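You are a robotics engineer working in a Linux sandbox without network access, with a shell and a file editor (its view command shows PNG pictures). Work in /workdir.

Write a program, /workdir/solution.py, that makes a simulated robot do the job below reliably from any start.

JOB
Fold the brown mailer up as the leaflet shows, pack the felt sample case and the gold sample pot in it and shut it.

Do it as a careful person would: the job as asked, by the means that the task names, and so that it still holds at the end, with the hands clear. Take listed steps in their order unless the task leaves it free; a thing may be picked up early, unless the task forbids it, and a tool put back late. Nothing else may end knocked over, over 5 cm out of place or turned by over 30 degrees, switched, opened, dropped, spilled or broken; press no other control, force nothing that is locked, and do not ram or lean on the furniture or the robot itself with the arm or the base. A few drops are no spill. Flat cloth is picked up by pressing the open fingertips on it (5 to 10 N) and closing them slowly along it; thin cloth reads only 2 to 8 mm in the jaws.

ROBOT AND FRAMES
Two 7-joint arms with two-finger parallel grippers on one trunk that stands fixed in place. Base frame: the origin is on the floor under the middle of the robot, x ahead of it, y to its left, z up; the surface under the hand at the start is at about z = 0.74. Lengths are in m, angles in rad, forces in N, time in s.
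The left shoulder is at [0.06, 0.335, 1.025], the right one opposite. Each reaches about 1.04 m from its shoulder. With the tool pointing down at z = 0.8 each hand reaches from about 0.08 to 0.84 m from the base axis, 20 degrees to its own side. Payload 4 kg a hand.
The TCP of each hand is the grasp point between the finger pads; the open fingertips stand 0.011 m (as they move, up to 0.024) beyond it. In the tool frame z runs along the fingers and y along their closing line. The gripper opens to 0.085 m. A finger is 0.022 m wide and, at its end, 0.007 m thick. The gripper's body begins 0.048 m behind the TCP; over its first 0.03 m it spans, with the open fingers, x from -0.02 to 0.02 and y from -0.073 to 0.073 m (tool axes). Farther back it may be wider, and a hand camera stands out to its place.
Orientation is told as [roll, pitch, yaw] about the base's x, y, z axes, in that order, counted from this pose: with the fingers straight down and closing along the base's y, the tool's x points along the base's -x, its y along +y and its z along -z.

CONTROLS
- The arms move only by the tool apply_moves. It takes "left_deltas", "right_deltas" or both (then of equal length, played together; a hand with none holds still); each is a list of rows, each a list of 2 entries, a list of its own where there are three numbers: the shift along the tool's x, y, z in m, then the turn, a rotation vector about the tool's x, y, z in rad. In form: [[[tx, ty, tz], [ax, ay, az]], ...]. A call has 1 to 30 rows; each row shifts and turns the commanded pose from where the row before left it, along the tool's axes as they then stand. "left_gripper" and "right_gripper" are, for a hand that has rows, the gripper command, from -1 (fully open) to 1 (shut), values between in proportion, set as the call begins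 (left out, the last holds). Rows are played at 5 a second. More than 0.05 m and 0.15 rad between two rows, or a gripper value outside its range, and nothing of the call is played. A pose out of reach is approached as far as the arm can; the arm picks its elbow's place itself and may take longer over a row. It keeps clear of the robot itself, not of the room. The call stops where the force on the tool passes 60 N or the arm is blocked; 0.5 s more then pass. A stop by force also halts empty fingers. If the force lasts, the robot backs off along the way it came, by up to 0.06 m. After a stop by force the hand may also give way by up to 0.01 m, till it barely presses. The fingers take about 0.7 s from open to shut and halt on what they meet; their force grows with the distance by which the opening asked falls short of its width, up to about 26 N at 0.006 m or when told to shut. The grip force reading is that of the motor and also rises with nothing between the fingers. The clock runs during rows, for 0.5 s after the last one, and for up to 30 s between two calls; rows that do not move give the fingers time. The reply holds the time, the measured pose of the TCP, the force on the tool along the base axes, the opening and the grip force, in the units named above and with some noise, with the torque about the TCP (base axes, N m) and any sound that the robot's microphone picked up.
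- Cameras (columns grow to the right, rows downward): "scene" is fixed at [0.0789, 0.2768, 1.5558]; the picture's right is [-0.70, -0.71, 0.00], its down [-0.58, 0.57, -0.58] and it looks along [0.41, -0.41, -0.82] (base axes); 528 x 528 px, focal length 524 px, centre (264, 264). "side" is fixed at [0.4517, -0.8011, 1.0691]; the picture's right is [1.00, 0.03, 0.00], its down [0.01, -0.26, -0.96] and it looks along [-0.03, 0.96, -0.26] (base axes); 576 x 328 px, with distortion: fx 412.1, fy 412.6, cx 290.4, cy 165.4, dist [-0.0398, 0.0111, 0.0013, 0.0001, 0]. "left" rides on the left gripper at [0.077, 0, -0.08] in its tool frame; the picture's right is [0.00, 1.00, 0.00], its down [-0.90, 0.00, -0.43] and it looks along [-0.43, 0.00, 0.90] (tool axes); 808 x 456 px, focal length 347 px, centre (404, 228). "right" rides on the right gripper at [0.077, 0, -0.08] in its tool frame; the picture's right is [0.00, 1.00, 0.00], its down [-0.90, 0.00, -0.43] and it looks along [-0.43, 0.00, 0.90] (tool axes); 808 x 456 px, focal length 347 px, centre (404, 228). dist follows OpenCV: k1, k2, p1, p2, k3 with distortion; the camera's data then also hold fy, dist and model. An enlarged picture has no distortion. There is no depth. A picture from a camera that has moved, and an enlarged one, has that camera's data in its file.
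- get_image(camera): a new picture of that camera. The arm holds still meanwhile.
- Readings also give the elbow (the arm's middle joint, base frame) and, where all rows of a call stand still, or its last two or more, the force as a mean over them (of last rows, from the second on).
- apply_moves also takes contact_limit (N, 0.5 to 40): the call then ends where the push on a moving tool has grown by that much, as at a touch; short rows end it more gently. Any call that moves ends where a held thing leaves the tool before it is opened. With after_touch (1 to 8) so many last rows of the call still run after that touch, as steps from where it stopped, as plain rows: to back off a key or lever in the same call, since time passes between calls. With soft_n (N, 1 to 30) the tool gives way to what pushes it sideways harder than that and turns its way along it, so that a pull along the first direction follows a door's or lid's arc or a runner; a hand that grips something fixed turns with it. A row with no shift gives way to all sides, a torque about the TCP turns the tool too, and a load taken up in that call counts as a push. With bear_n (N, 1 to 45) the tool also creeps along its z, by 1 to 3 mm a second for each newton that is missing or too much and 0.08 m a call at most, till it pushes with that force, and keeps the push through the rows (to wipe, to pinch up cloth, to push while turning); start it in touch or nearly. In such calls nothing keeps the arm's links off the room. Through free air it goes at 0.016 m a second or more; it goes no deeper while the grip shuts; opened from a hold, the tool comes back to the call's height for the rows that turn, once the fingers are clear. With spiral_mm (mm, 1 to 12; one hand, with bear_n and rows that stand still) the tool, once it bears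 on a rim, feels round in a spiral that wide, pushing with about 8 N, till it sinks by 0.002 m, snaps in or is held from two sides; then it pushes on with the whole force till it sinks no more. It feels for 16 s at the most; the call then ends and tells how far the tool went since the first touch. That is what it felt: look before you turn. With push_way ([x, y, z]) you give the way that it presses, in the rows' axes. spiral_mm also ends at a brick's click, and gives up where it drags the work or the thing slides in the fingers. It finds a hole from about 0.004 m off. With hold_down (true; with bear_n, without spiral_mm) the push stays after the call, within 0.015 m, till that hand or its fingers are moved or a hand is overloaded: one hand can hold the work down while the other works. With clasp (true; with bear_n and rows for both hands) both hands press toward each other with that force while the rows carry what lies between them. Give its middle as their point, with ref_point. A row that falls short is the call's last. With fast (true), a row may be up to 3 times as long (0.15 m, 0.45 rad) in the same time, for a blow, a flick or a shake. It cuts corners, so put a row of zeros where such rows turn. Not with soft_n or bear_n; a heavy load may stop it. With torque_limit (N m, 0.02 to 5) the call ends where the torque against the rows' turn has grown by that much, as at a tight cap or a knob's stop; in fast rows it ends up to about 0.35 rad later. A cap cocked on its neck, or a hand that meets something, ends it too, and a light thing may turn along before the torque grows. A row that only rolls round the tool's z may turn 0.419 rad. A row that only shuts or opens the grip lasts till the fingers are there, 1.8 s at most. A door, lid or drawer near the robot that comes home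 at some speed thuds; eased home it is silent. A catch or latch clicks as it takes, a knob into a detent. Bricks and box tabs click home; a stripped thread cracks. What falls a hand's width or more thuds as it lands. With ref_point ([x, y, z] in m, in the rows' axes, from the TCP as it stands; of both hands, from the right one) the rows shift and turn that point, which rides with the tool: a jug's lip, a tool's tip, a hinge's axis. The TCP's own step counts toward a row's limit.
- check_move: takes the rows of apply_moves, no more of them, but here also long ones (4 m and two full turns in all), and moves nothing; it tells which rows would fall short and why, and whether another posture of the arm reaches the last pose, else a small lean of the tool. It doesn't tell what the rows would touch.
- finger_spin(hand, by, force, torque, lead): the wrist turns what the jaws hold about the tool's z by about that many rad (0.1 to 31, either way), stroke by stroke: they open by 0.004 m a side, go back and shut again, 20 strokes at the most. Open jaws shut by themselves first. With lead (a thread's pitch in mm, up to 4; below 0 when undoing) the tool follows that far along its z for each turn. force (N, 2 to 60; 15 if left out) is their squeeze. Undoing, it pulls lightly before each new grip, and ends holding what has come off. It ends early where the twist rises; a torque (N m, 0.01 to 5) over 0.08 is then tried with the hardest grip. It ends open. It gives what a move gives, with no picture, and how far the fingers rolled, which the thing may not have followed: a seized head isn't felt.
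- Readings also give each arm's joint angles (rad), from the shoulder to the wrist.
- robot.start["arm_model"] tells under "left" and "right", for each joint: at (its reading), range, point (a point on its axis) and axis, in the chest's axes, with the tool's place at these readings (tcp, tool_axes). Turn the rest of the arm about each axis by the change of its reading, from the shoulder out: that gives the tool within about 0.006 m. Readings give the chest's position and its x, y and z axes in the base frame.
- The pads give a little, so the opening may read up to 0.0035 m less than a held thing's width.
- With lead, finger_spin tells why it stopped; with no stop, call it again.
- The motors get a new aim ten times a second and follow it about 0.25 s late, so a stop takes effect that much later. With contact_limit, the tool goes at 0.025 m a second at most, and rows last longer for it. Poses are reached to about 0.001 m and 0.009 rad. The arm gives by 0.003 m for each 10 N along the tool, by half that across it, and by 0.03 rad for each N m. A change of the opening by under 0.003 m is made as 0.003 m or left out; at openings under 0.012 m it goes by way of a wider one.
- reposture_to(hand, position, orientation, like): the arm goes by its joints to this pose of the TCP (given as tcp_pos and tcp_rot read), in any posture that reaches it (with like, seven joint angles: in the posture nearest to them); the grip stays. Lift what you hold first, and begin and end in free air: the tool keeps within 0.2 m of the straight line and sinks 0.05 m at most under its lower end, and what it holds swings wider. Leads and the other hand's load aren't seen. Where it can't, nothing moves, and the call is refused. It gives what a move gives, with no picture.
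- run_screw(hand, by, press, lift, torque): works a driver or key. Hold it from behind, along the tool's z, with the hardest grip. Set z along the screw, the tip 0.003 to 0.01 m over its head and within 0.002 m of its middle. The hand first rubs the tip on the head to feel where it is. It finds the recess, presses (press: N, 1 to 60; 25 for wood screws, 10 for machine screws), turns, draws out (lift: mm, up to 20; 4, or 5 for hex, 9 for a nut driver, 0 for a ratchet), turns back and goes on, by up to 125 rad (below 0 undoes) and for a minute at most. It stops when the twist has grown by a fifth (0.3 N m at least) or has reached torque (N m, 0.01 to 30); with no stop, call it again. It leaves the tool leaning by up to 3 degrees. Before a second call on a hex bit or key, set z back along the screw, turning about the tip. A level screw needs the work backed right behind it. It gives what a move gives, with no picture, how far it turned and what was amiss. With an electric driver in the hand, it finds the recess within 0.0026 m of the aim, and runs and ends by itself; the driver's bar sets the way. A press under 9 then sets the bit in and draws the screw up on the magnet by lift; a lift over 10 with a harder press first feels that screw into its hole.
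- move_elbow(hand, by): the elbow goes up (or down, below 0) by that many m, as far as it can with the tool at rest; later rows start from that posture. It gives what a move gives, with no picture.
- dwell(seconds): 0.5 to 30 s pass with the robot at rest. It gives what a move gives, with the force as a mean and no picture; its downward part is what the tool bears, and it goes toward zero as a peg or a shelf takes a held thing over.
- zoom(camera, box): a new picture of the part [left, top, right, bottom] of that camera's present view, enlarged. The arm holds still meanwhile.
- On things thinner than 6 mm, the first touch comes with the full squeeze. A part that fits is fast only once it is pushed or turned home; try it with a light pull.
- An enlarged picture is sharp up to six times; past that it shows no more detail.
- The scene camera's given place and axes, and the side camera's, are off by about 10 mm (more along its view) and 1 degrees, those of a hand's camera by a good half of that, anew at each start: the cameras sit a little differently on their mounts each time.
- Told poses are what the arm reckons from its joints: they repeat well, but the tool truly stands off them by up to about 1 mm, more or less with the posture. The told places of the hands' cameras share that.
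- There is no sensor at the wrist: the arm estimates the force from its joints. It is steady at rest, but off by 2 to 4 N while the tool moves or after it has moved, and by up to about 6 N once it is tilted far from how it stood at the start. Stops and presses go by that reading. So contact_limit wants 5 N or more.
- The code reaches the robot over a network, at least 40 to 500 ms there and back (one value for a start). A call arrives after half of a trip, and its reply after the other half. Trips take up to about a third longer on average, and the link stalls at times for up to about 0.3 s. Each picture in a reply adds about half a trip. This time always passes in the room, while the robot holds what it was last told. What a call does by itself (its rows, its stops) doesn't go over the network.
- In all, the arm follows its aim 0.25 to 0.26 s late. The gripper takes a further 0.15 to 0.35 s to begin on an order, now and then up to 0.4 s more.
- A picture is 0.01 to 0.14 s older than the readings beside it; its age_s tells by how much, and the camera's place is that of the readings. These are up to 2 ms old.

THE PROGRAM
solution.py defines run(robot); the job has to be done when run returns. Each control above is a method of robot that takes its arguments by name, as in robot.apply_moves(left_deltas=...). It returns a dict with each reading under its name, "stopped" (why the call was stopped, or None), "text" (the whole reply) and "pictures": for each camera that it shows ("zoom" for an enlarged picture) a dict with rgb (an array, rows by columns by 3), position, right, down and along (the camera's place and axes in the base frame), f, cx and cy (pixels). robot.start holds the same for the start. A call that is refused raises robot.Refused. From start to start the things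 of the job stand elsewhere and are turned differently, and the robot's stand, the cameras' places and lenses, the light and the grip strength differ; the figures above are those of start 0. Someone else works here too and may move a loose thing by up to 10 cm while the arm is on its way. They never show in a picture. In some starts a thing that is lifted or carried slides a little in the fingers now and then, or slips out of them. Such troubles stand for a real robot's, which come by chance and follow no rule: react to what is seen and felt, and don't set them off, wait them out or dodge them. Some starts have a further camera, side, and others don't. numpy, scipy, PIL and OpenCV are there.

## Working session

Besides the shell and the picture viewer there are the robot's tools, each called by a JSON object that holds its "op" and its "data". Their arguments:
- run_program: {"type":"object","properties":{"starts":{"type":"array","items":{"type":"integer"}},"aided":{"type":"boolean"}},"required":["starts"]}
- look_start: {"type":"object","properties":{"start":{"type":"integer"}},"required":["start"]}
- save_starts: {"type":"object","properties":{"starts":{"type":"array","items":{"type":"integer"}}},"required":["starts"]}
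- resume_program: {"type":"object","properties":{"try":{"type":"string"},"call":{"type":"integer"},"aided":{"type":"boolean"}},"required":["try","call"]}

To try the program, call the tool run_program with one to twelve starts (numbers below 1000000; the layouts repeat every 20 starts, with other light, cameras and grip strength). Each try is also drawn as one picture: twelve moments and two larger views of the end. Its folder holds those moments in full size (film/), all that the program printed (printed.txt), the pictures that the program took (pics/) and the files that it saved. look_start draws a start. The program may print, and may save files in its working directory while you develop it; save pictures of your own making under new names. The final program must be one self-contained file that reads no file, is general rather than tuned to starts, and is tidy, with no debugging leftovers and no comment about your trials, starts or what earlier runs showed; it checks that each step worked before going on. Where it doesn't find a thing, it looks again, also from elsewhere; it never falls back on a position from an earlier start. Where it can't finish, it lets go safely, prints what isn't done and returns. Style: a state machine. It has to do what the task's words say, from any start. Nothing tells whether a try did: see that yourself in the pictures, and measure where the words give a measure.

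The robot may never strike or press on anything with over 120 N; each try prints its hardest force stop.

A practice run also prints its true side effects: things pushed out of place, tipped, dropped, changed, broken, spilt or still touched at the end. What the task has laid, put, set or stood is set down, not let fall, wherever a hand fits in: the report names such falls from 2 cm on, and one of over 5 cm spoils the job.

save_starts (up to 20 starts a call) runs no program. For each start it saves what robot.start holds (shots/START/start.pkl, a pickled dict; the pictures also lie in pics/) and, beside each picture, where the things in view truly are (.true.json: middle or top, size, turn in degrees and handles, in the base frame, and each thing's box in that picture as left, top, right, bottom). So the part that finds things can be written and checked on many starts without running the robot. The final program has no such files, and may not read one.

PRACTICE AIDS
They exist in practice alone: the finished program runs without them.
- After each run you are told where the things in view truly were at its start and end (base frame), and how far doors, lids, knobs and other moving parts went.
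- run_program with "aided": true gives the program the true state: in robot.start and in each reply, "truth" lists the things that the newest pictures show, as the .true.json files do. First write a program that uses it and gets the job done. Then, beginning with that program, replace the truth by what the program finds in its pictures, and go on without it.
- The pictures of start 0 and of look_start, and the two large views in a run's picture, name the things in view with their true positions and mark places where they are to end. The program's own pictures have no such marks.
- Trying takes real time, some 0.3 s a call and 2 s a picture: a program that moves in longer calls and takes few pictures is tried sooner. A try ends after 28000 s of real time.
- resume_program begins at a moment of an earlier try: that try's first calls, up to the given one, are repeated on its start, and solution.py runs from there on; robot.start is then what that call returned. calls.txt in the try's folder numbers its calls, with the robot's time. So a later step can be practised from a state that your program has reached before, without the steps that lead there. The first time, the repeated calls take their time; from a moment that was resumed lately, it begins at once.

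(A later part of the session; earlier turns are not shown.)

{"op": "run_program", "data": {"starts": [14], "aided": true}}

```text
start 14: the program ran to its end; ended at 4 s after 9 calls; force stops 0; side effects: none; picture: runs/002_start14/film.png
truly, at the start (base frame, m): brown mailer middle [0.466, -0.018, 0.741], turned -97.0 degrees; felt sample case middle [0.491, 0.345, 0.748], turned 49.0 degrees; brown mailer inside top [0.47, -0.018, 0.743], turned -97.0 degrees; gold sample pot middle [0.426, -0.306, 0.748], turned 153.0 degrees; brown mailer left inner wall middle [0.488, 0.169, 0.741], turned to 0.0 degrees (shut 90.0, open 0.0); brown mailer left wall top middle [0.484, 0.137, 0.741], turned to 0.0 degrees (shut 90.0, open 0.0); brown mailer left outer wall middle [0.481, 0.105, 0.741], turned to -0.0 degrees (shut 90.0, open 0.0); brown mailer left back ear middle [0.564, 0.087, 0.741], turned to 0.0 degrees (shut 90.0, open 0.0); brown mailer left front ear middle [0.396, 0.106, 0.741], turned to -0.0 degrees (shut 90.0, open 0.0); brown mailer left lid wing middle [0.649, 0.066, 0.741], turned to 0.0 degrees (shut 90.0, open 0.0); brown mailer right inner wall middle [0.445, -0.205, 0.741], turned to 0.0 degrees (shut 90.0, open 0.0); brown mailer right wall top middle [0.448, -0.172, 0.741], turned to 0.0 degrees (shut 90.0, open 0.0); brown mailer back wall middle [0.552, -0.028, 0.741], turned to -0.0 degrees (shut 90.0, open 0.0); brown mailer right outer wall middle [0.452, -0.14, 0.741], turned to -0.0 degrees (shut 90.0, open 0.0); brown mailer right back ear middle [0.537, -0.141, 0.741], turned to 0.0 degrees (shut 90.0, open 0.0); brown mailer front wall middle [0.381, -0.008, 0.741], turned to 0.0 degrees (shut 90.0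, open 0.0)
truly, at the end (base frame, m): brown mailer middle [0.466, -0.018, 0.741], turned -97.0 degrees; felt sample case middle [0.491, 0.345, 0.748], turned 49.0 degrees; brown mailer inside top [0.47, -0.018, 0.743], turned -97.0 degrees; gold sample pot middle [0.426, -0.306, 0.748], turned 153.0 degrees; brown mailer back wall middle [0.552, -0.028, 0.741], turned to -0.0 degrees (shut 90.0, open 0.0); brown mailer left back ear middle [0.564, 0.087, 0.741], turned to 0.0 degrees (shut 90.0, open 0.0); brown mailer left outer wall middle [0.481, 0.105, 0.741], turned to -0.0 degrees (shut 90.0, open 0.0); brown mailer left wall top middle [0.484, 0.137, 0.741], turned to 0.0 degrees (shut 90.0, open 0.0); brown mailer lid middle [0.636, -0.037, 0.741], turned to -0.0 degrees (shut 90.0, open 0.0); brown mailer left lid wing middle [0.649, 0.066, 0.741], turned to 0.0 degrees (shut 90.0, open 0.0); brown mailer front wall middle [0.381, -0.008, 0.741], turned to 0.0 degrees (shut 90.0, open 0.0); brown mailer left front ear middle [0.396, 0.106, 0.741], turned to -0.0 degrees (shut 90.0, open 0.0); brown mailer left inner wall middle [0.488, 0.169, 0.741], turned to 0.0 degrees (shut 90.0, open 0.0); brown mailer right back ear middle [0.537, -0.141, 0.741], turned to 0.0 degrees (shut 90.0, open 0.0); brown mailer right outer wall middle [0.452, -0.14, 0.741], turned to -0.0 degrees (shut 90.0, open 0.0); brown mailer right inner wall middle [0.445, -0.205, 0.741], turned to 0.0 degrees (shut 90.0, open 0.0)
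truly, parts that move: brown mailer left inner wall turns from 90 (shut) to 0 (open) degrees: 0 at the start, 0 to 0 on the way, 0 at the end; brown mailer left wall top turns from 90 (shut) to 0 (open) degrees: 0 at the start, 0 to 0 on the way, 0 at the end; brown mailer left outer wall turns from 90 (shut) to 0 (open) degrees: -0 at the start, -0 to -0 on the way, -0 at the end; brown mailer left back ear turns from 90 (shut) to 0 (open) degrees: 0 at the start, 0 to 0 on the way, 0 at the end; brown mailer left front ear turns from 90 (shut) to 0 (open) degrees: -0 at the start, -0 to -0 on the way, -0 at the end; brown mailer left lid wing turns from 90 (shut) to 0 (open) degrees: 0 at the start, 0 to 0 on the way, 0 at the end; brown mailer right inner wall turns from 90 (shut) to 0 (open) degrees: 0 at the start, 0 to 0 on the way, 0 at the end; brown mailer right wall top turns from 90 (shut) to 0 (open) degrees: 0 at the start, 0 to 0 on the way, 0 at the end
t_open': [90.0, 0.0]}, {'name': 'brown mailer left front ear', 'centre': [0.396, 0.106, 0.741], 'handles': [[0.402, 0.125, 0.741]], 'moves': 'turns', 'axis': [0.99, -0.12, 0.0], 'pivot': [0.391, 0.082, 0.741], 'now': -0.0, 'shut_open': [90.0, 0.0]}, {'name': 'brown mailer left lid wing', 'centre': [0.649, 0.066, 0.741], 'handles': [[0.662, 0.084, 0.741]], 'moves': 'turns', 'axis': [0.99, -0.12, 0.0], 'pivot': [0.644, 0.044, 0.741], 'now': 0.0, 'shut_open': [90.0, 0.0]}, {'name': 'brown mailer right inner wall', 'centre': [0.445, -0.205, 0.741], 'handles': [[0.442, -0.226, 0.741]], 'moves': 'turns', 'axis': [-0.99, 0.12, 0.0], 'pivot': [0.448, -0.176, 0.741], 'now': 0.0, 'shut_open': [90.0, 0.0]}, {'name': 'brown mailer right wall top', 'centre': [0.448, -0.172, 0.741], 'moves': 'turns', 'axis': [-0.99, 0.12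, 0.0], 'pivot': [0.449, -0.169, 0.741], 'now': 0.0, 'shut_open': [90.0, 0.0]}, {'name': 'brown mailer back wall', 'centre': [0.552, -0.028, 0.741], 'moves': 'turns', 'axis': [-0.12, -0.99, 0.0], 'pivot': [0.523, -0.024, 0.741], 'now': -0.0, 'shut_open': [90.0, 0.0]}, {'name': 'brown mailer right outer wall', 'centre': [0.452, -0.14, 0.741], 'moves': 'turns', 'axis': [-0.99, 0.12, 0.0], 'pivot': [0.456, -0.11, 0.741], 'now': -0.0, 'shut_open': [90.0, 0.0]}, {'name': 'brown mailer right back ear', 'centre': [0.537, -0.141, 0.741], 'handles': [[0.531, -0.16, 0.741]], 'moves': 'turns', 'axis': [-0.99, 0.12, 0.0], 'pivot': [0.542, -0.117, 0.741], 'now': 0.0, 'shut_open': [90.0, 0.0]}, {'name': 'brown mailer front wall', 'centre': [0.381, -0.008, 0.741], 'moves': 'turns', 'axis': [0.12, 0.99, 0.0], 'pivot': [0.41, -0.011, 0.741], 'now': 0.0, 'shut_open': [90.0, 0.0]}]
time: 1.6
left_tcp_pos: [0.5205, 0.02, 1.0001]
left_tcp_rot: [0.002, -0.597, 0.001]
left_ft_force: [-0.2, 0.1, -0.6]
left_wrist_torque: [-0.1, 0.15, 0.01]
left_gripper_width: 0.0851
left_finger_force: 0.0
left_joint angles: [0.511, 0.41, -0.435, 1.724, 0.892, 0.84, 1.707]
left_elbow: [0.207, 0.2539, 1.412]
right_tcp_pos: [0.4895, -0.2365, 1.0483]
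right_tcp_rot: [0.0, -0.002, -0.002]
right_ft_force: [-1.1, 0.2, 2.0]
right_wrist_torque: [0.07, -0.09, 0.04]
right_gripper_width: 0.0851
right_finger_force: 0.0
right_joint angles: [-0.471, 0.55, -1.15, 1.44, 0.503, 1.47, 2.47]
right_elbow: [0.2481, -0.4359, 1.386]
left joints allow a turn about the tool's z of: [1.396, -6.283]
chest position: [0.0002, -0.0002, 1.0249]
chest axes: [[1.0, 0.0, 0.0], [0.0, 1.0, 0.0], [0.0, 0.0, 1.0]]
dict_keys([])
taken
```

```bash
cd /workdir; ls -R runs/002_start14; cat runs/002_start14/calls.txt
```

```text
runs/002_start14:
calls.txt
film
film.png
pics
printed.txt
solution.py

runs/002_start14/film:
00_0s.png
01_0s.png
02_0s.png
03_0s.png
04_0s.png
05_0s.png
06_4s.png
07_4s.png
08_4s.png
09_4s.png
10_4s.png
11_4s.png

runs/002_start14/pics:
000_left.json
000_left.png
000_right.json
000_right.png
000_scene.json
000_scene.png
000_side.json
000_side.png
002_left.json
002_left.png
003_zoom.json
003_zoom.png
004_zoom.json
004_zoom.png
005_zoom.json
005_zoom.png
006_zoom.json
006_zoom.png
007_zoom.json
007_zoom.png
008_zoom.json
008_zoom.png
009_zoom.json
009_zoom.png
1 1.6 s apply_moves
2 1.8 s get_image
3 2.0 s zoom
4 2.3 s zoom
5 2.5 s zoom
6 2.8 s zoom
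7 3.0 s zoom
8 3.3 s zoom
9 3.5 s zoom
```

View /workdir/runs/002_start14/film.png

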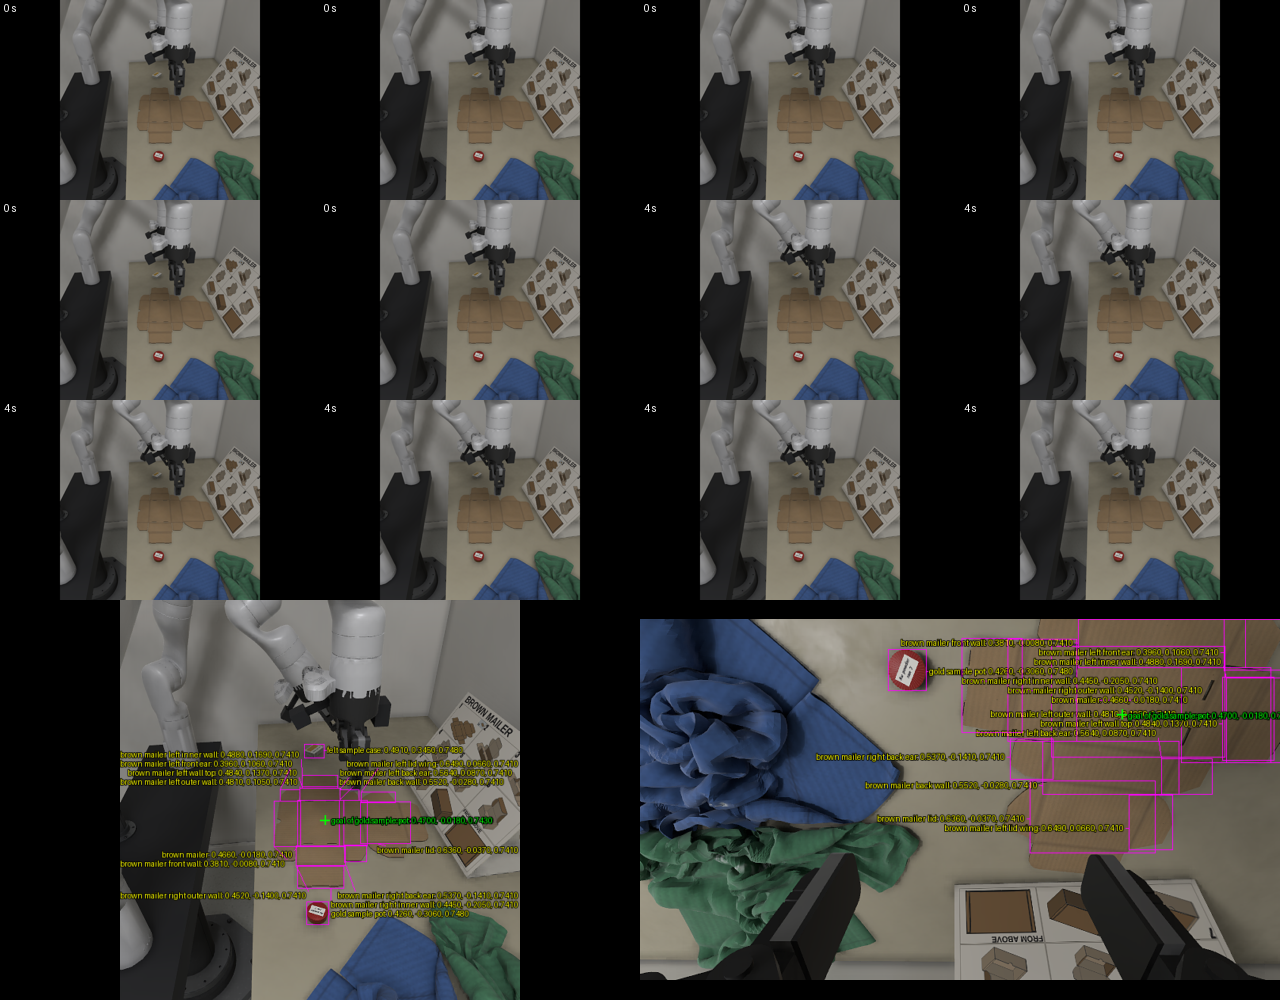

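```bash
cd /workdir; python3 -c "
from PIL import Image
for i in range(2,10):
    import glob
    f=glob.glob(f'runs/002_start14/pics/00{i}_*.png')[0]; print(f,Image.open(f).size)
Image.open('runs/002_start14/pics/002_left.png').rotate(180).save('t.png')
"
```

```text
runs/002_start14/pics/002_left.png (808, 456)
runs/002_start14/pics/003_zoom.png (808, 456)
runs/002_start14/pics/004_zoom.png (808, 456)
runs/002_start14/pics/005_zoom.png (808, 456)
runs/002_start14/pics/006_zoom.png (808, 456)
runs/002_start14/pics/007_zoom.png (808, 456)
runs/002_start14/pics/008_zoom.png (528, 528)
runs/002_start14/pics/009_zoom.png (576, 326)
```

View /workdir/t.png

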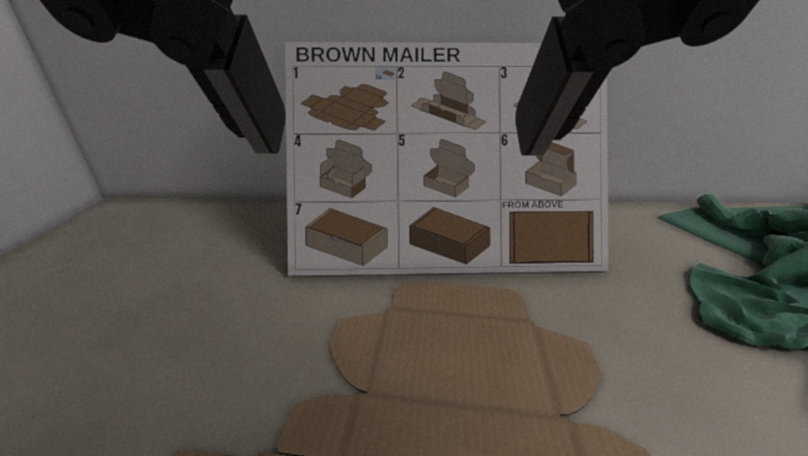

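View /workdir/runs/002_start14/pics/008_zoom.png

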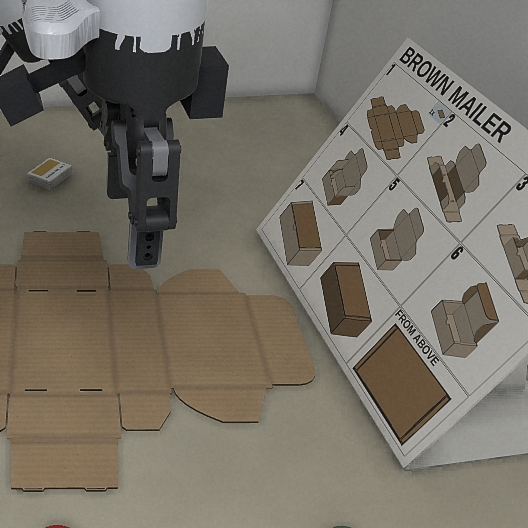

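```bash
cd /workdir; cat > solution.py <<'E'
import numpy as np, json
from PIL import Image
from scipy.spatial.transform import Rotation as Rot
R0=np.diag([-1.,1,-1])
def Rof(rpy): return Rot.from_euler('xyz',rpy).as_matrix()@R0
def run(robot):
    s=robot.start
    def rows(p0,Ra,p1,Rb):
        rv=Rot.from_matrix(Ra.T@Rb).as_rotvec(); d=np.array(p1)-p0
        n=int(max(np.linalg.norm(d)/0.04,np.linalg.norm(rv)/0.13))+1
        out=[];R=Ra
        for i in range(n):
            out.append([list(R.T@d/n),list(rv/n)]); R=R@Rot.from_rotvec(rv/n).as_matrix()
        return out
    def go(r,p,rpy,h='left'):
        return robot.apply_moves(**{h+'_deltas':rows(np.array(r[h+'_tcp_pos']),Rof(r[h+'_tcp_rot']),p,Rof(rpy))})
    r=go(s,[0.45,-0.45,1.05],[0,0,0],'right')
    r=go(r,[0.55,-0.05,1.06],[0,-0.8,0])
    r=robot.get_image(camera='left')
    pic=r['pictures']['left']
    Image.fromarray(pic['rgb']).rotate(180).save('full.png')
    for j in range(3):
      for i in range(2):
        robot.zoom(camera='left',box=[230+i*130,90+j*85,230+i*130+215,90+j*85+121])
    r=go(r,[0.58,-0.02,1.05],[0,0.445,0])
    r=robot.get_image(camera='left')
    print(r['text'])
    print(json.dumps(r['truth']))
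    robot.zoom(camera='left',box=[404-380,0,404+380,430])
    r=go(r,[0.42,-0.02,1.05],[0,0.445,0])
    r=robot.get_image(camera='left')
    print(json.dumps(r['truth']))
E
```

```text
(no output)
```

{"op": "run_program", "data": {"starts": [14], "aided": true}}

```text
start 14: the program crashed; ended at 6 s after 9 calls; force stops 0; side effects: none; picture: runs/003_start14/film.png
truly, at the start (base frame, m): brown mailer middle [0.466, -0.018, 0.741], turned -97.0 degrees; felt sample case middle [0.491, 0.345, 0.748], turned 49.0 degrees; brown mailer inside top [0.47, -0.018, 0.743], turned -97.0 degrees; gold sample pot middle [0.426, -0.306, 0.748], turned 153.0 degrees; brown mailer left inner wall middle [0.488, 0.169, 0.741], turned to 0.0 degrees (shut 90.0, open 0.0); brown mailer left wall top middle [0.484, 0.137, 0.741], turned to 0.0 degrees (shut 90.0, open 0.0); brown mailer left outer wall middle [0.481, 0.105, 0.741], turned to -0.0 degrees (shut 90.0, open 0.0); brown mailer left back ear middle [0.564, 0.087, 0.741], turned to 0.0 degrees (shut 90.0, open 0.0); brown mailer left front ear middle [0.396, 0.106, 0.741], turned to -0.0 degrees (shut 90.0, open 0.0); brown mailer left lid wing middle [0.649, 0.066, 0.741], turned to 0.0 degrees (shut 90.0, open 0.0); brown mailer right inner wall middle [0.445, -0.205, 0.741], turned to 0.0 degrees (shut 90.0, open 0.0); brown mailer right wall top middle [0.448, -0.172, 0.741], turned to 0.0 degrees (shut 90.0, open 0.0); brown mailer back wall middle [0.552, -0.028, 0.741], turned to -0.0 degrees (shut 90.0, open 0.0); brown mailer right outer wall middle [0.452, -0.14, 0.741], turned to -0.0 degrees (shut 90.0, open 0.0); brown mailer right back ear middle [0.537, -0.141, 0.741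], turned to 0.0 degrees (shut 90.0, open 0.0); brown mailer front wall middle [0.381, -0.008, 0.741], turned to 0.0 degrees (shut 90.0, open 0.0)
truly, at the end (base frame, m): brown mailer middle [0.466, -0.018, 0.741], turned -97.0 degrees; felt sample case middle [0.491, 0.345, 0.748], turned 49.0 degrees; brown mailer inside top [0.47, -0.018, 0.743], turned -97.0 degrees; gold sample pot middle [0.426, -0.306, 0.748], turned 153.0 degrees; brown mailer back wall middle [0.552, -0.028, 0.741], turned to -0.0 degrees (shut 90.0, open 0.0); brown mailer lid middle [0.636, -0.037, 0.741], turned to -0.0 degrees (shut 90.0, open 0.0); brown mailer right back ear middle [0.537, -0.141, 0.741], turned to 0.0 degrees (shut 90.0, open 0.0); brown mailer right lid wing middle [0.625, -0.14, 0.741], turned to 0.0 degrees (shut 90.0, open 0.0); blue scrub top middle [0.521, -0.615, 0.758], its own corners (two of the hem, then the upper outer ends) [[0.437, -0.419, 0.742], [0.305, -0.77, 0.741], [0.613, -0.836, 0.741], [0.581, -0.337, 0.747]], the middle of its top edge [0.635, -0.614, 0.752], 38% lying open; brown mailer right outer wall middle [0.452, -0.14, 0.741], turned to -0.0 degrees (shut 90.0, open 0.0); brown mailer left back ear middle [0.564, 0.087, 0.741], turned to 0.0 degrees (shut 90.0, open 0.0); brown mailer left lid wing middle [0.649, 0.066, 0.741], turned to 0.0 degrees (shut 90.0, open 0.0); brown mailer right wall top middle [0.448, -0.172, 0.741], turned to 0.0 degrees (shut 90.0, open 0.0); brown mailer tuck flap middle [0.716, -0.047, 0.741], turned to -0.0 degrees (shut 90.0, open 0.0); brown mailer left outer wall middle [0.481, 0.105, 0.741], turned to -0.0 degrees (shut 90.0, open 0.0); brown mailer front wall middle [0.381, -0.008, 0.741], turned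 to 0.0 degrees (shut 90.0, open 0.0)
truly, parts that move: brown mailer left inner wall turns from 90 (shut) to 0 (open) degrees: 0 at the start, 0 to 0 on the way, 0 at the end; brown mailer left wall top turns from 90 (shut) to 0 (open) degrees: 0 at the start, 0 to 0 on the way, 0 at the end; brown mailer left outer wall turns from 90 (shut) to 0 (open) degrees: -0 at the start, -0 to -0 on the way, -0 at the end; brown mailer left back ear turns from 90 (shut) to 0 (open) degrees: 0 at the start, 0 to 0 on the way, 0 at the end; brown mailer left front ear turns from 90 (shut) to 0 (open) degrees: -0 at the start, -0 to -0 on the way, -0 at the end; brown mailer left lid wing turns from 90 (shut) to 0 (open) degrees: 0 at the start, 0 to 0 on the way, 0 at the end; brown mailer right inner wall turns from 90 (shut) to 0 (open) degrees: 0 at the start, 0 to 0 on the way, 0 at the end; brown mailer right wall top turns from 90 (shut) to 0 (open) degrees: 0 at the start, 0 to 0 on the way, 0 at the end
Traceback (most recent call last):
  File "solution.py", line 25, in run
    r=go(r,[0.58,-0.02,1.05],[0,0.445,0])
  File "solution.py", line 16, in go
    return robot.apply_moves(**{h+'_deltas':rows(np.array(r[h+'_tcp_pos']),Rof(r[h+'_tcp_rot']),p,Rof(rpy))})
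                                                          ~^^^^^^^^^^^^^^
KeyError: 'left_tcp_pos'
```

```bash
cd /workdir; python3 -c "
from PIL import Image
W=Image.new('RGB',(808*2,456*3))
for k in range(6):
    W.paste(Image.open(f'runs/003_start14/pics/00{k+4}_zoom.png'),((k%2)*808,(k//2)*456))
from PIL import ImageOps
ImageOps.autocontrast(W.rotate(180)).save('t.png')
"
```

```text
Traceback (most recent call last):
  File "<string>", line 5, in <module>
    W.paste(Image.open(f'runs/003_start14/pics/00{k+4}_zoom.png'),((k%2)*808,(k//2)*456))
            ~~~~~~~~~~^^^^^^^^^^^^^^^^^^^^^^^^^^^^^^^^^^^^^^^^^^^
FileNotFoundError: [Errno 2] No such file or directory: 'runs/003_start14/pics/006_zoom.png'
```

View /workdir/t.png

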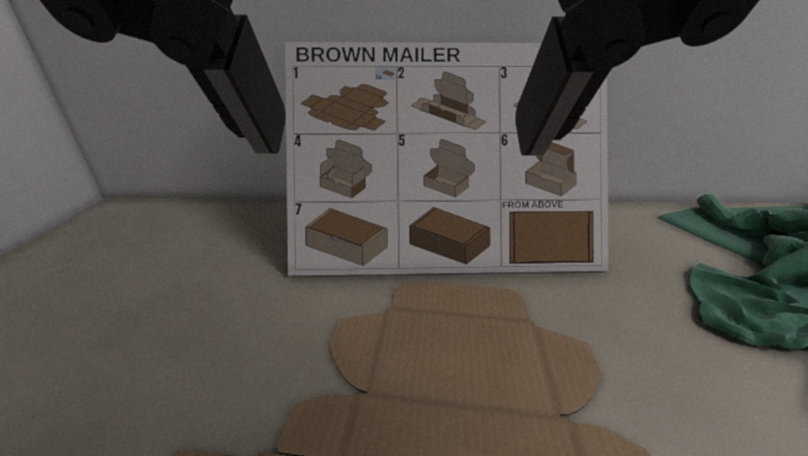

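```bash
cd /workdir; ls runs/003_start14 runs/003_start14/pics; cat > solution.py <<'E'
import numpy as np, json, pickle
from PIL import Image
from scipy.spatial.transform import Rotation as Rot
R0=np.diag([-1.,1,-1])
def Rof(rpy): return Rot.from_euler('xyz',rpy).as_matrix()@R0
def run(robot):
    s=robot.start
    def rows(p0,Ra,p1,Rb):
        rv=Rot.from_matrix(Ra.T@Rb).as_rotvec(); d=np.array(p1)-p0
        n=int(max(np.linalg.norm(d)/0.04,np.linalg.norm(rv)/0.13))+1
        out=[];R=Ra
        for i in range(n):
            out.append([list(R.T@d/n),list(rv/n)]); R=R@Rot.from_rotvec(rv/n).as_matrix()
        return out
    def go(r,p,rpy,h='left'):
        return robot.apply_moves(**{h+'_deltas':rows(np.array(r[h+'_tcp_pos']),Rof(r[h+'_tcp_rot']),p,Rof(rpy))})
    r=go(s,[0.45,-0.45,1.05],[0,0,0],'right')
    r=go(r,[0.55,-0.05,1.06],[0,-0.6,0])
    q=robot.get_image(camera='left')
    pic=q['pictures']['left']
    Image.fromarray(pic['rgb']).rotate(180).save('full.png')
    r=go(r,[0.57,-0.05,1.10],[0,-0.6,0])
    q=robot.get_image(camera='left')
    Image.fromarray(q['pictures']['left']['rgb']).rotate(180).save('full2.png')
    W=Image.new('RGB',(808*2,456*3))
    for j in range(3):
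      for i in range(2):
        z=robot.zoom(camera='left',box=[225+i*150,90+j*85,225+i*150+215,90+j*85+121])
        W.paste(Image.fromarray(z['pictures']['zoom']['rgb']),(i*808,j*456))
    W.rotate(180).save('leaf.png')
    r=go(r,[0.52,-0.02,1.0],[0,0.445,0])
    q=robot.get_image(camera='left')
    print(q['text'])
    pickle.dump(q,open('top1.pkl','wb'))
    Image.fromarray(q['pictures']['left']['rgb']).save('top1.png')
    r=go(r,[0.36,-0.02,1.0],[0,0.445,0])
    q=robot.get_image(camera='left')
    pickle.dump(q,open('top2.pkl','wb'))
    Image.fromarray(q['pictures']['left']['rgb']).save('top2.png')
E
```

```text
runs/003_start14:
calls.txt
film
film.png
full.png
pics
printed.txt
solution.py

runs/003_start14/pics:
000_left.json
000_left.png
000_right.json
000_right.png
000_scene.json
000_scene.png
000_side.json
000_side.png
003_left.json
003_left.png
004_zoom.json
004_zoom.png
005_zoom.json
005_zoom.png
007_zoom.json
007_zoom.png
008_zoom.json
008_zoom.png
009_zoom.json
009_zoom.png
010_zoom.json
010_zoom.png
```

{"op": "run_program", "data": {"starts": [14], "aided": true}}

```text
start 14: the program ran to its end; ended at 15 s after 15 calls; force stops 0; side effects: none; picture: runs/004_start14/film.png
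truly, at the start (base frame, m): brown mailer middle [0.466, -0.018, 0.741], turned -97.0 degrees; felt sample case middle [0.491, 0.345, 0.748], turned 49.0 degrees; brown mailer inside top [0.47, -0.018, 0.743], turned -97.0 degrees; gold sample pot middle [0.426, -0.306, 0.748], turned 153.0 degrees; brown mailer left inner wall middle [0.488, 0.169, 0.741], turned to 0.0 degrees (shut 90.0, open 0.0); brown mailer left wall top middle [0.484, 0.137, 0.741], turned to 0.0 degrees (shut 90.0, open 0.0); brown mailer left outer wall middle [0.481, 0.105, 0.741], turned to -0.0 degrees (shut 90.0, open 0.0); brown mailer left back ear middle [0.564, 0.087, 0.741], turned to 0.0 degrees (shut 90.0, open 0.0); brown mailer left front ear middle [0.396, 0.106, 0.741], turned to -0.0 degrees (shut 90.0, open 0.0); brown mailer left lid wing middle [0.649, 0.066, 0.741], turned to 0.0 degrees (shut 90.0, open 0.0); brown mailer right inner wall middle [0.445, -0.205, 0.741], turned to 0.0 degrees (shut 90.0, open 0.0); brown mailer right wall top middle [0.448, -0.172, 0.741], turned to 0.0 degrees (shut 90.0, open 0.0); brown mailer back wall middle [0.552, -0.028, 0.741], turned to -0.0 degrees (shut 90.0, open 0.0); brown mailer right outer wall middle [0.452, -0.14, 0.741], turned to -0.0 degrees (shut 90.0, open 0.0); brown mailer right back ear middle [0.537, -0.141, 0.741], turned to 0.0 degrees (shut 90.0, open 0.0); brown mailer front wall middle [0.381, -0.008, 0.741], turned to 0.0 degrees (shut 90.0, open 0.0)
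truly, at the end (base frame, m): brown mailer middle [0.466, -0.018, 0.741], turned -97.0 degrees; felt sample case middle [0.491, 0.345, 0.748], turned 49.0 degrees; brown mailer inside top [0.47, -0.018, 0.743], turned -97.0 degrees; gold sample pot middle [0.426, -0.306, 0.748], turned 153.0 degrees; brown mailer front wall middle [0.381, -0.008, 0.741], turned to 0.0 degrees (shut 90.0, open 0.0); brown mailer right front ear middle [0.369, -0.122, 0.741], turned to -0.0 degrees (shut 90.0, open 0.0); brown mailer left front ear middle [0.396, 0.106, 0.741], turned to -0.0 degrees (shut 90.0, open 0.0); brown mailer right outer wall middle [0.452, -0.14, 0.741], turned to -0.0 degrees (shut 90.0, open 0.0); brown mailer left outer wall middle [0.481, 0.105, 0.741], turned to -0.0 degrees (shut 90.0, open 0.0); brown mailer right wall top middle [0.448, -0.172, 0.741], turned to 0.0 degrees (shut 90.0, open 0.0); brown mailer back wall middle [0.552, -0.028, 0.741], turned to -0.0 degrees (shut 90.0, open 0.0); brown mailer left wall top middle [0.484, 0.137, 0.741], turned to 0.0 degrees (shut 90.0, open 0.0); brown mailer right inner wall middle [0.445, -0.205, 0.741], turned to 0.0 degrees (shut 90.0, open 0.0); brown mailer right back ear middle [0.537, -0.141, 0.741], turned to 0.0 degrees (shut 90.0, open 0.0); blue scrub top middle [0.521, -0.615, 0.758], its own corners (two of the hem, then the upper outer ends) [[0.437, -0.419, 0.742], [0.305, -0.77, 0.741], [0.613, -0.836, 0.741], [0.581, -0.337, 0.747]], the middle of its top edge [0.635, -0.614, 0.752], 38% lying open; brown mailer left inner wall middle [0.488, 0.169, 0.741], turned to 0.0 degrees (shut 90.0, open 0.0)
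truly, parts that move: brown mailer left inner wall turns from 90 (shut) to 0 (open) degrees: 0 at the start, 0 to 0 on the way, 0 at the end; brown mailer left wall top turns from 90 (shut) to 0 (open) degrees: 0 at the start, 0 to 0 on the way, 0 at the end; brown mailer left outer wall turns from 90 (shut) to 0 (open) degrees: -0 at the start, -0 to -0 on the way, -0 at the end; brown mailer left back ear turns from 90 (shut) to 0 (open) degrees: 0 at the start, 0 to 0 on the way, 0 at the end; brown mailer left front ear turns from 90 (shut) to 0 (open) degrees: -0 at the start, -0 to -0 on the way, -0 at the end; brown mailer left lid wing turns from 90 (shut) to 0 (open) degrees: 0 at the start, 0 to 0 on the way, 0 at the end; brown mailer right inner wall turns from 90 (shut) to 0 (open) degrees: 0 at the start, 0 to 0 on the way, 0 at the end; brown mailer right wall top turns from 90 (shut) to 0 (open) degrees: 0 at the start, 0 to 0 on the way, 0 at the end
taken
```

View /workdir/runs/004_start14/leaf.png

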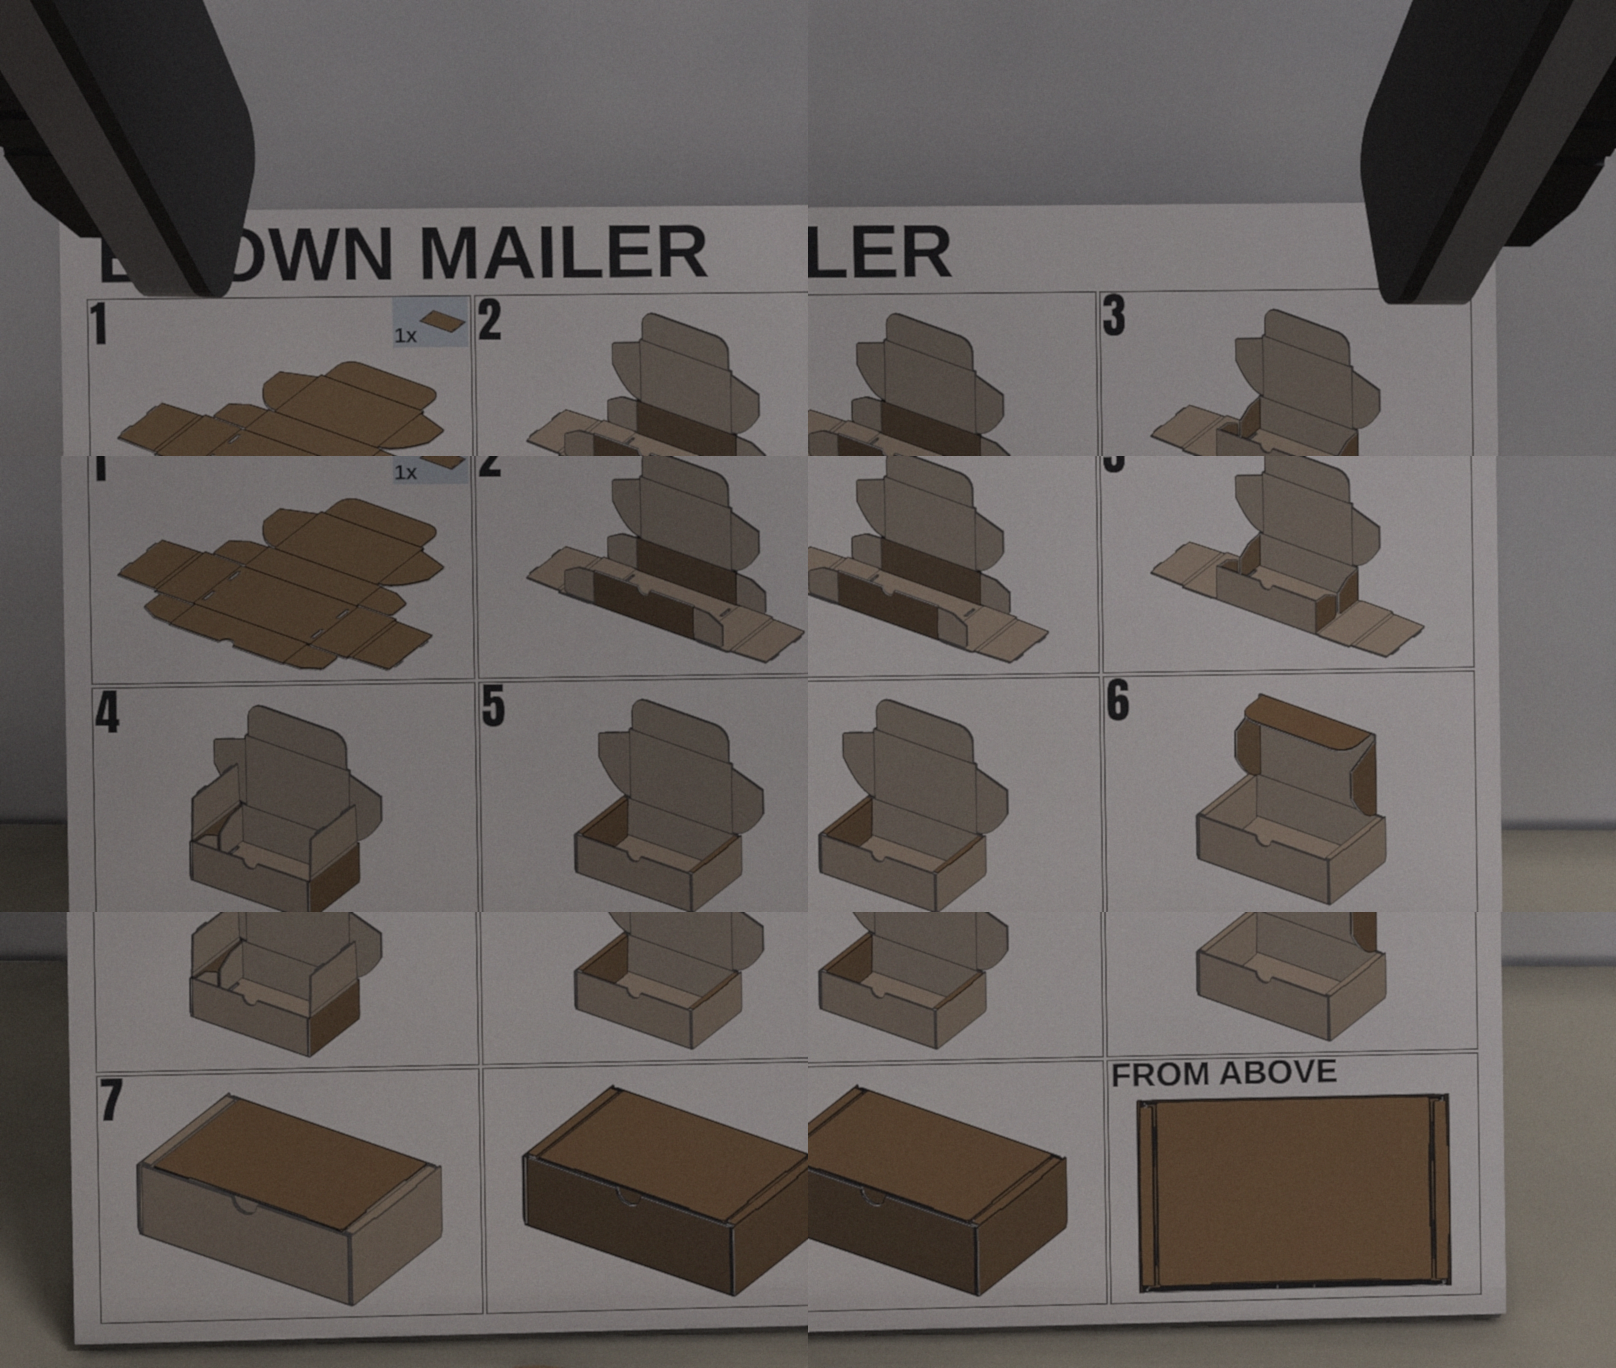

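View /workdir/runs/004_start14/top1.png

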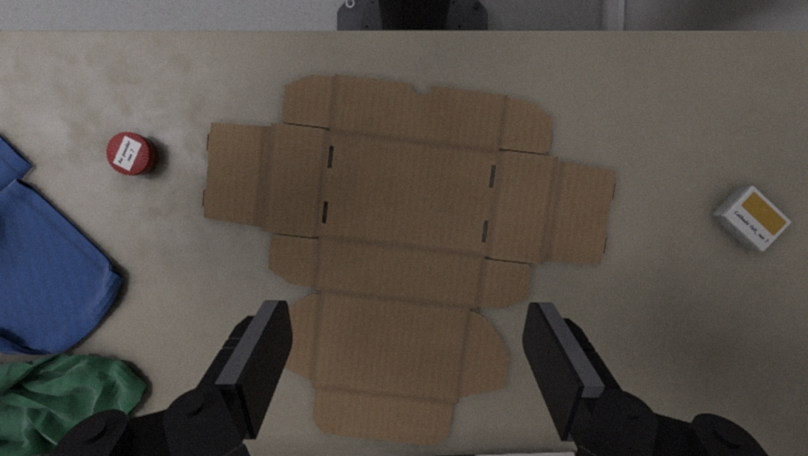

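View /workdir/runs/004_start14/top2.png

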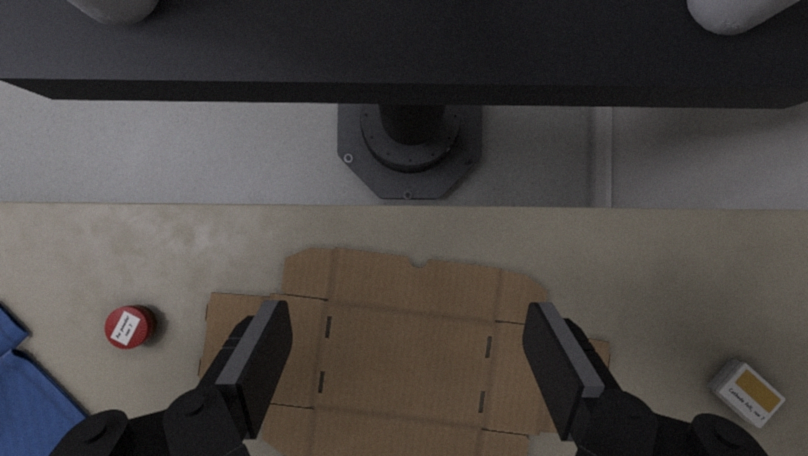

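```bash
cd /workdir; mkdir -p dev; cat > dev/base.py <<'E'
import numpy as np, json, pickle, time
import cv2
from PIL import Image
from scipy.spatial.transform import Rotation as Rot
R0=np.diag([-1.,1,-1])
def Rof(rpy): return Rot.from_euler('xyz',rpy).as_matrix()@R0
def rv(v): return Rot.from_rotvec(v).as_matrix()
def Rz(a): return rv([0,0,a])
def Rx(a): return rv([a,0,0])
def Ry(a): return rv([0,a,0])
D=np.radians
class Rig:
    def __init__(s,robot):
        s.robot=robot; s.last=robot.start
        s.cmd={}; s.n=0; s.imgs=[]
        if 'left_tcp_pos' not in s.last: s.last=robot.dwell(seconds=0.5)
        for h in('left','right'): s.sync(h)
    def meas(s,h): return np.array(s.last[h+'_tcp_pos']),Rof(s.last[h+'_tcp_rot'])
    def sync(s,h): s.cmd[h]=s.meas(h)
    def rows(s,h,path):
        p,R=s.cmd[h]; out=[]
        for q,Q in path:
            out.append([list(map(float,R.T@(q-p))),list(map(float,Rot.from_matrix(R.T@Q).as_rotvec()))]); p,R=q,Q
        return out
    def line(s,h,p,R=None,step=0.04,n=None,frm=None):
        p0,Ra=frm or s.cmd[h]; R=Ra if R is None else R
        w=Rot.from_matrix(Ra.T@R).as_rotvec(); d=np.array(p)-p0
        n=n or int(max(np.linalg.norm(d)/step,np.linalg.norm(w)/0.13))+1
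        return [(p0+d*(i+1)/n,Ra@rv(w*(i+1)/n)) for i in range(n)]
    def play(s,left=None,right=None,lg=None,rg=None,**kw):
        paths={h:list(p) for h,p in(('left',left),('right',right)) if p}
        n=max(len(p) for p in paths.values())
        for p in paths.values(): p+= [p[-1]]*(n-len(p))
        for i in range(0,n,30):
            a=dict(kw)
            for h,p in paths.items():
                a[h+'_deltas']=s.rows(h,p[i:i+30]); s.cmd[h]=p[i:i+30][-1]
            if i==0:
                if lg is not None: a['left_gripper']=lg
                if rg is not None: a['right_gripper']=rg
            s.last=s.robot.apply_moves(**a)
            if s.last['stopped'] or 'bear_n' in kw:
                if s.last['stopped']: print('  stopped:',s.last['stopped'])
                for h in paths: s.sync(h)
                if s.last['stopped']: break
        return s.last
    def go(s,h,p,R=None,g=None,step=0.04,n=None,**kw):
        return s.play(**{h:s.line(h,p,R,step,n),h[0]+'g':g},**kw)
    def show(s,tag=''):
        r=s.last
        print(tag,'t',r['time'],*[f"{h[0]} {r[h+'_tcp_pos']} {r[h+'_tcp_rot']} F{r[h+'_ft_force']} w{r[h+'_gripper_width']}" for h in('left','right')], r.get('sound',''))
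    def pic(s,cam,box=None,keep=True):
        q=s.robot.zoom(camera=cam,box=box) if box else s.robot.get_image(camera=cam)
        p=q['pictures']['zoom' if box else cam]
        s.truth={t['name'].replace('brown mailer ',''):t for t in q.get('truth',[])}
        if keep: s.imgs.append(p['rgb'])
        return p
    def angles(s):
        print('   ',{''.join(w[0] for w in k.split()):t['now'] for k,t in s.truth.items() if 'now' in t})
    def sheet(s,name='sheet.png',cols=3,w=600):
        ims=[cv2.resize(i,(w,int(i.shape[0]*w/i.shape[1])),interpolation=cv2.INTER_AREA) for i in s.imgs]
        if not ims: return
        rows=[]
        for k in range(0,len(ims),cols):
            H=max(i.shape[0] for i in ims[k:k+cols]); r=np.zeros((H,w*cols,3),np.uint8)
            for j,i in enumerate(ims[k:k+cols]): r[:i.shape[0],j*w:(j+1)*w]=i
            rows.append(r)
        Image.fromarray(np.vstack(rows)).save(name); s.imgs=[]
E
cat > dev/e1.py <<'E'
def run(robot):
    t0=time.time()
    g=Rig(robot)
    c=np.array([0.466,-0.018,0]); B=Rz(D(-97))
    W=lambda x,y,z: c+B@np.array([x,y,0])+[0,0,z]
    g.go('right',[0.45,-0.45,1.05])
    # top views
    pics=[]
    for (x,y) in ((0,0),(0,0.17),(-0.15,0),(0.15,0)):
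        R=Rz(D(-7))@Rof([0,0.445,0])
        g.go('left',W(x,y,0.99)-R@[0.077,0,-0.08],R)
        pics.append(g.pic('left',keep=False))
        pics.append(g.pic('left',[404-220,228-160,404+220,228+88],keep=False))
    pickle.dump(pics,open('tops.pkl','wb'))
    print('real',time.time()-t0)
    # gripper views
    g.go('left',[0.45,0.15,0.95],Rof([0,0,0]))
    g.go('right',[0.45,-0.12,1.0],Rof([0,0,D(90)]))
    g.go('right',[0.45,-0.12,1.0],Rz(D(90))@Rof([0,-D(64.5),0]))
    print(g.last['text'])
    pics=[]
    pics.append((g.last,g.pic('right',[404-260,0,404+260,293])))
    g.go('left',[0.45,0.15,0.95],Rof([0,0,D(85)]))
    pics.append((g.last,g.pic('right',[404-260,0,404+260,293])))
    g.go('left',[0.45,0.15,0.95],g=1,n=5)
    pics.append((g.last,g.pic('right',[404-260,0,404+260,293])))
    pics.append((g.last,g.pic('right',[404-100,90,404+100,203])))
    pickle.dump(pics,open('grip.pkl','wb'))
    g.sheet(cols=2,w=808)
    print('real',time.time()-t0)
E
cat dev/base.py dev/e1.py > solution.py; python3 -c "import mujoco;print(mujoco.__version__)"
```

```text
3.10.0
```

{"op": "run_program", "data": {"starts": [14], "aided": true}}

```text
start 14: the program ran to its end; ended at 29 s after 22 calls; force stops 0; side effects: none; picture: runs/005_start14/film.png
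truly, at the start (base frame, m): brown mailer middle [0.466, -0.018, 0.741], turned -97.0 degrees; felt sample case middle [0.491, 0.345, 0.748], turned 49.0 degrees; brown mailer inside top [0.47, -0.018, 0.743], turned -97.0 degrees; gold sample pot middle [0.426, -0.306, 0.748], turned 153.0 degrees; brown mailer left inner wall middle [0.488, 0.169, 0.741], turned to 0.0 degrees (shut 90.0, open 0.0); brown mailer left wall top middle [0.484, 0.137, 0.741], turned to 0.0 degrees (shut 90.0, open 0.0); brown mailer left outer wall middle [0.481, 0.105, 0.741], turned to -0.0 degrees (shut 90.0, open 0.0); brown mailer left back ear middle [0.564, 0.087, 0.741], turned to 0.0 degrees (shut 90.0, open 0.0); brown mailer left front ear middle [0.396, 0.106, 0.741], turned to -0.0 degrees (shut 90.0, open 0.0); brown mailer left lid wing middle [0.649, 0.066, 0.741], turned to 0.0 degrees (shut 90.0, open 0.0); brown mailer right inner wall middle [0.445, -0.205, 0.741], turned to 0.0 degrees (shut 90.0, open 0.0); brown mailer right wall top middle [0.448, -0.172, 0.741], turned to 0.0 degrees (shut 90.0, open 0.0); brown mailer back wall middle [0.552, -0.028, 0.741], turned to -0.0 degrees (shut 90.0, open 0.0); brown mailer right outer wall middle [0.452, -0.14, 0.741], turned to -0.0 degrees (shut 90.0, open 0.0); brown mailer right back ear middle [0.537, -0.141, 0.741], turned to 0.0 degrees (shut 90.0, open 0.0); brown mailer front wall middle [0.381, -0.008, 0.741], turned to 0.0 degrees (shut 90.0, open 0.0)
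truly, at the end (base frame, m): brown mailer middle [0.466, -0.018, 0.741], turned -97.0 degrees; felt sample case middle [0.491, 0.345, 0.748], turned 49.0 degrees; brown mailer inside top [0.47, -0.018, 0.743], turned -97.0 degrees; gold sample pot middle [0.426, -0.306, 0.748], turned 153.0 degrees; brown mailer left front ear middle [0.396, 0.106, 0.741], turned to -0.0 degrees (shut 90.0, open 0.0); brown mailer right outer wall middle [0.452, -0.14, 0.741], turned to -0.0 degrees (shut 90.0, open 0.0); brown mailer left wall top middle [0.484, 0.137, 0.741], turned to 0.0 degrees (shut 90.0, open 0.0); brown mailer right wall top middle [0.448, -0.172, 0.741], turned to 0.0 degrees (shut 90.0, open 0.0); brown mailer left inner wall middle [0.488, 0.169, 0.741], turned to 0.0 degrees (shut 90.0, open 0.0); brown mailer left outer wall middle [0.481, 0.105, 0.741], turned to -0.0 degrees (shut 90.0, open 0.0); brown mailer right inner wall middle [0.445, -0.205, 0.741], turned to 0.0 degrees (shut 90.0, open 0.0); brown mailer right front ear middle [0.369, -0.122, 0.741], turned to -0.0 degrees (shut 90.0, open 0.0); brown mailer front wall middle [0.381, -0.008, 0.741], turned to 0.0 degrees (shut 90.0, open 0.0); brown mailer right back ear middle [0.537, -0.141, 0.741], turned to 0.0 degrees (shut 90.0, open 0.0); brown mailer back wall middle [0.552, -0.028, 0.741], turned to -0.0 degrees (shut 90.0, open 0.0); brown mailer right lid wing middle [0.625, -0.14, 0.741], turned to 0.0 degrees (shut 90.0, open 0.0)
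truly, parts that move: brown mailer left inner wall turns from 90 (shut) to 0 (open) degrees: 0 at the start, 0 to 0 on the way, 0 at the end; brown mailer left wall top turns from 90 (shut) to 0 (open) degrees: 0 at the start, 0 to 0 on the way, 0 at the end; brown mailer left outer wall turns from 90 (shut) to 0 (open) degrees: -0 at the start, -0 to -0 on the way, -0 at the end; brown mailer left back ear turns from 90 (shut) to 0 (open) degrees: 0 at the start, 0 to 0 on the way, 0 at the end; brown mailer left front ear turns from 90 (shut) to 0 (open) degrees: -0 at the start, -0 to -0 on the way, -0 at the end; brown mailer left lid wing turns from 90 (shut) to 0 (open) degrees: 0 at the start, 0 to 0 on the way, 0 at the end; brown mailer right inner wall turns from 90 (shut) to 0 (open) degrees: 0 at the start, 0 to 0 on the way, 0 at the end; brown mailer right wall top turns from 90 (shut) to 0 (open) degrees: 0 at the start, 0 to 0 on the way, 0 at the end
real 19.48453187942505
time: 21.6
left_tcp_pos: [0.3243, 0.1664, 0.9479]
left_tcp_rot: [-0.004, -0.005, 0.0]
left_ft_force: [0.2, -1.2, -1.0]
left_wrist_torque: [0.11, 0.02, 0.03]
left_gripper_width: 0.0851
left_finger_force: 0.1
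left_joint angles: [0.298, 0.143, -0.283, 2.059, 0.049, 0.939, 2.534]
left_elbow: [0.1172, 0.318, 1.4422]
right_tcp_pos: [0.4474, -0.1369, 1.0022]
right_tcp_rot: [-0.005, -0.895, 1.485]
right_ft_force: [-2.1, -0.4, 0.4]
right_wrist_torque: [-0.02, -0.1, -0.28]
right_gripper_width: 0.0851
right_finger_force: 0.0
right_joint angles: [-0.222, 1.908, -2.936, 2.0, 1.473, 2.047, 3.063]
right_elbow: [0.4441, -0.4351, 0.8868]
right hand out of reach, approached as far as the arm can: row 8 (row 8: joint 6, 7 at its end (1 is at the shoulder); short by 0.001 m and 0.105 rad)
right joints allow a turn about the tool's z of: [6.283, 0.0]
chest position: [0.0002, -0.0002, 1.0249]
chest axes: [[1.0, 0.0, 0.0], [0.0, 1.0, 0.0], [0.0, 0.0, 1.0]]
real 38.6740083694458
```

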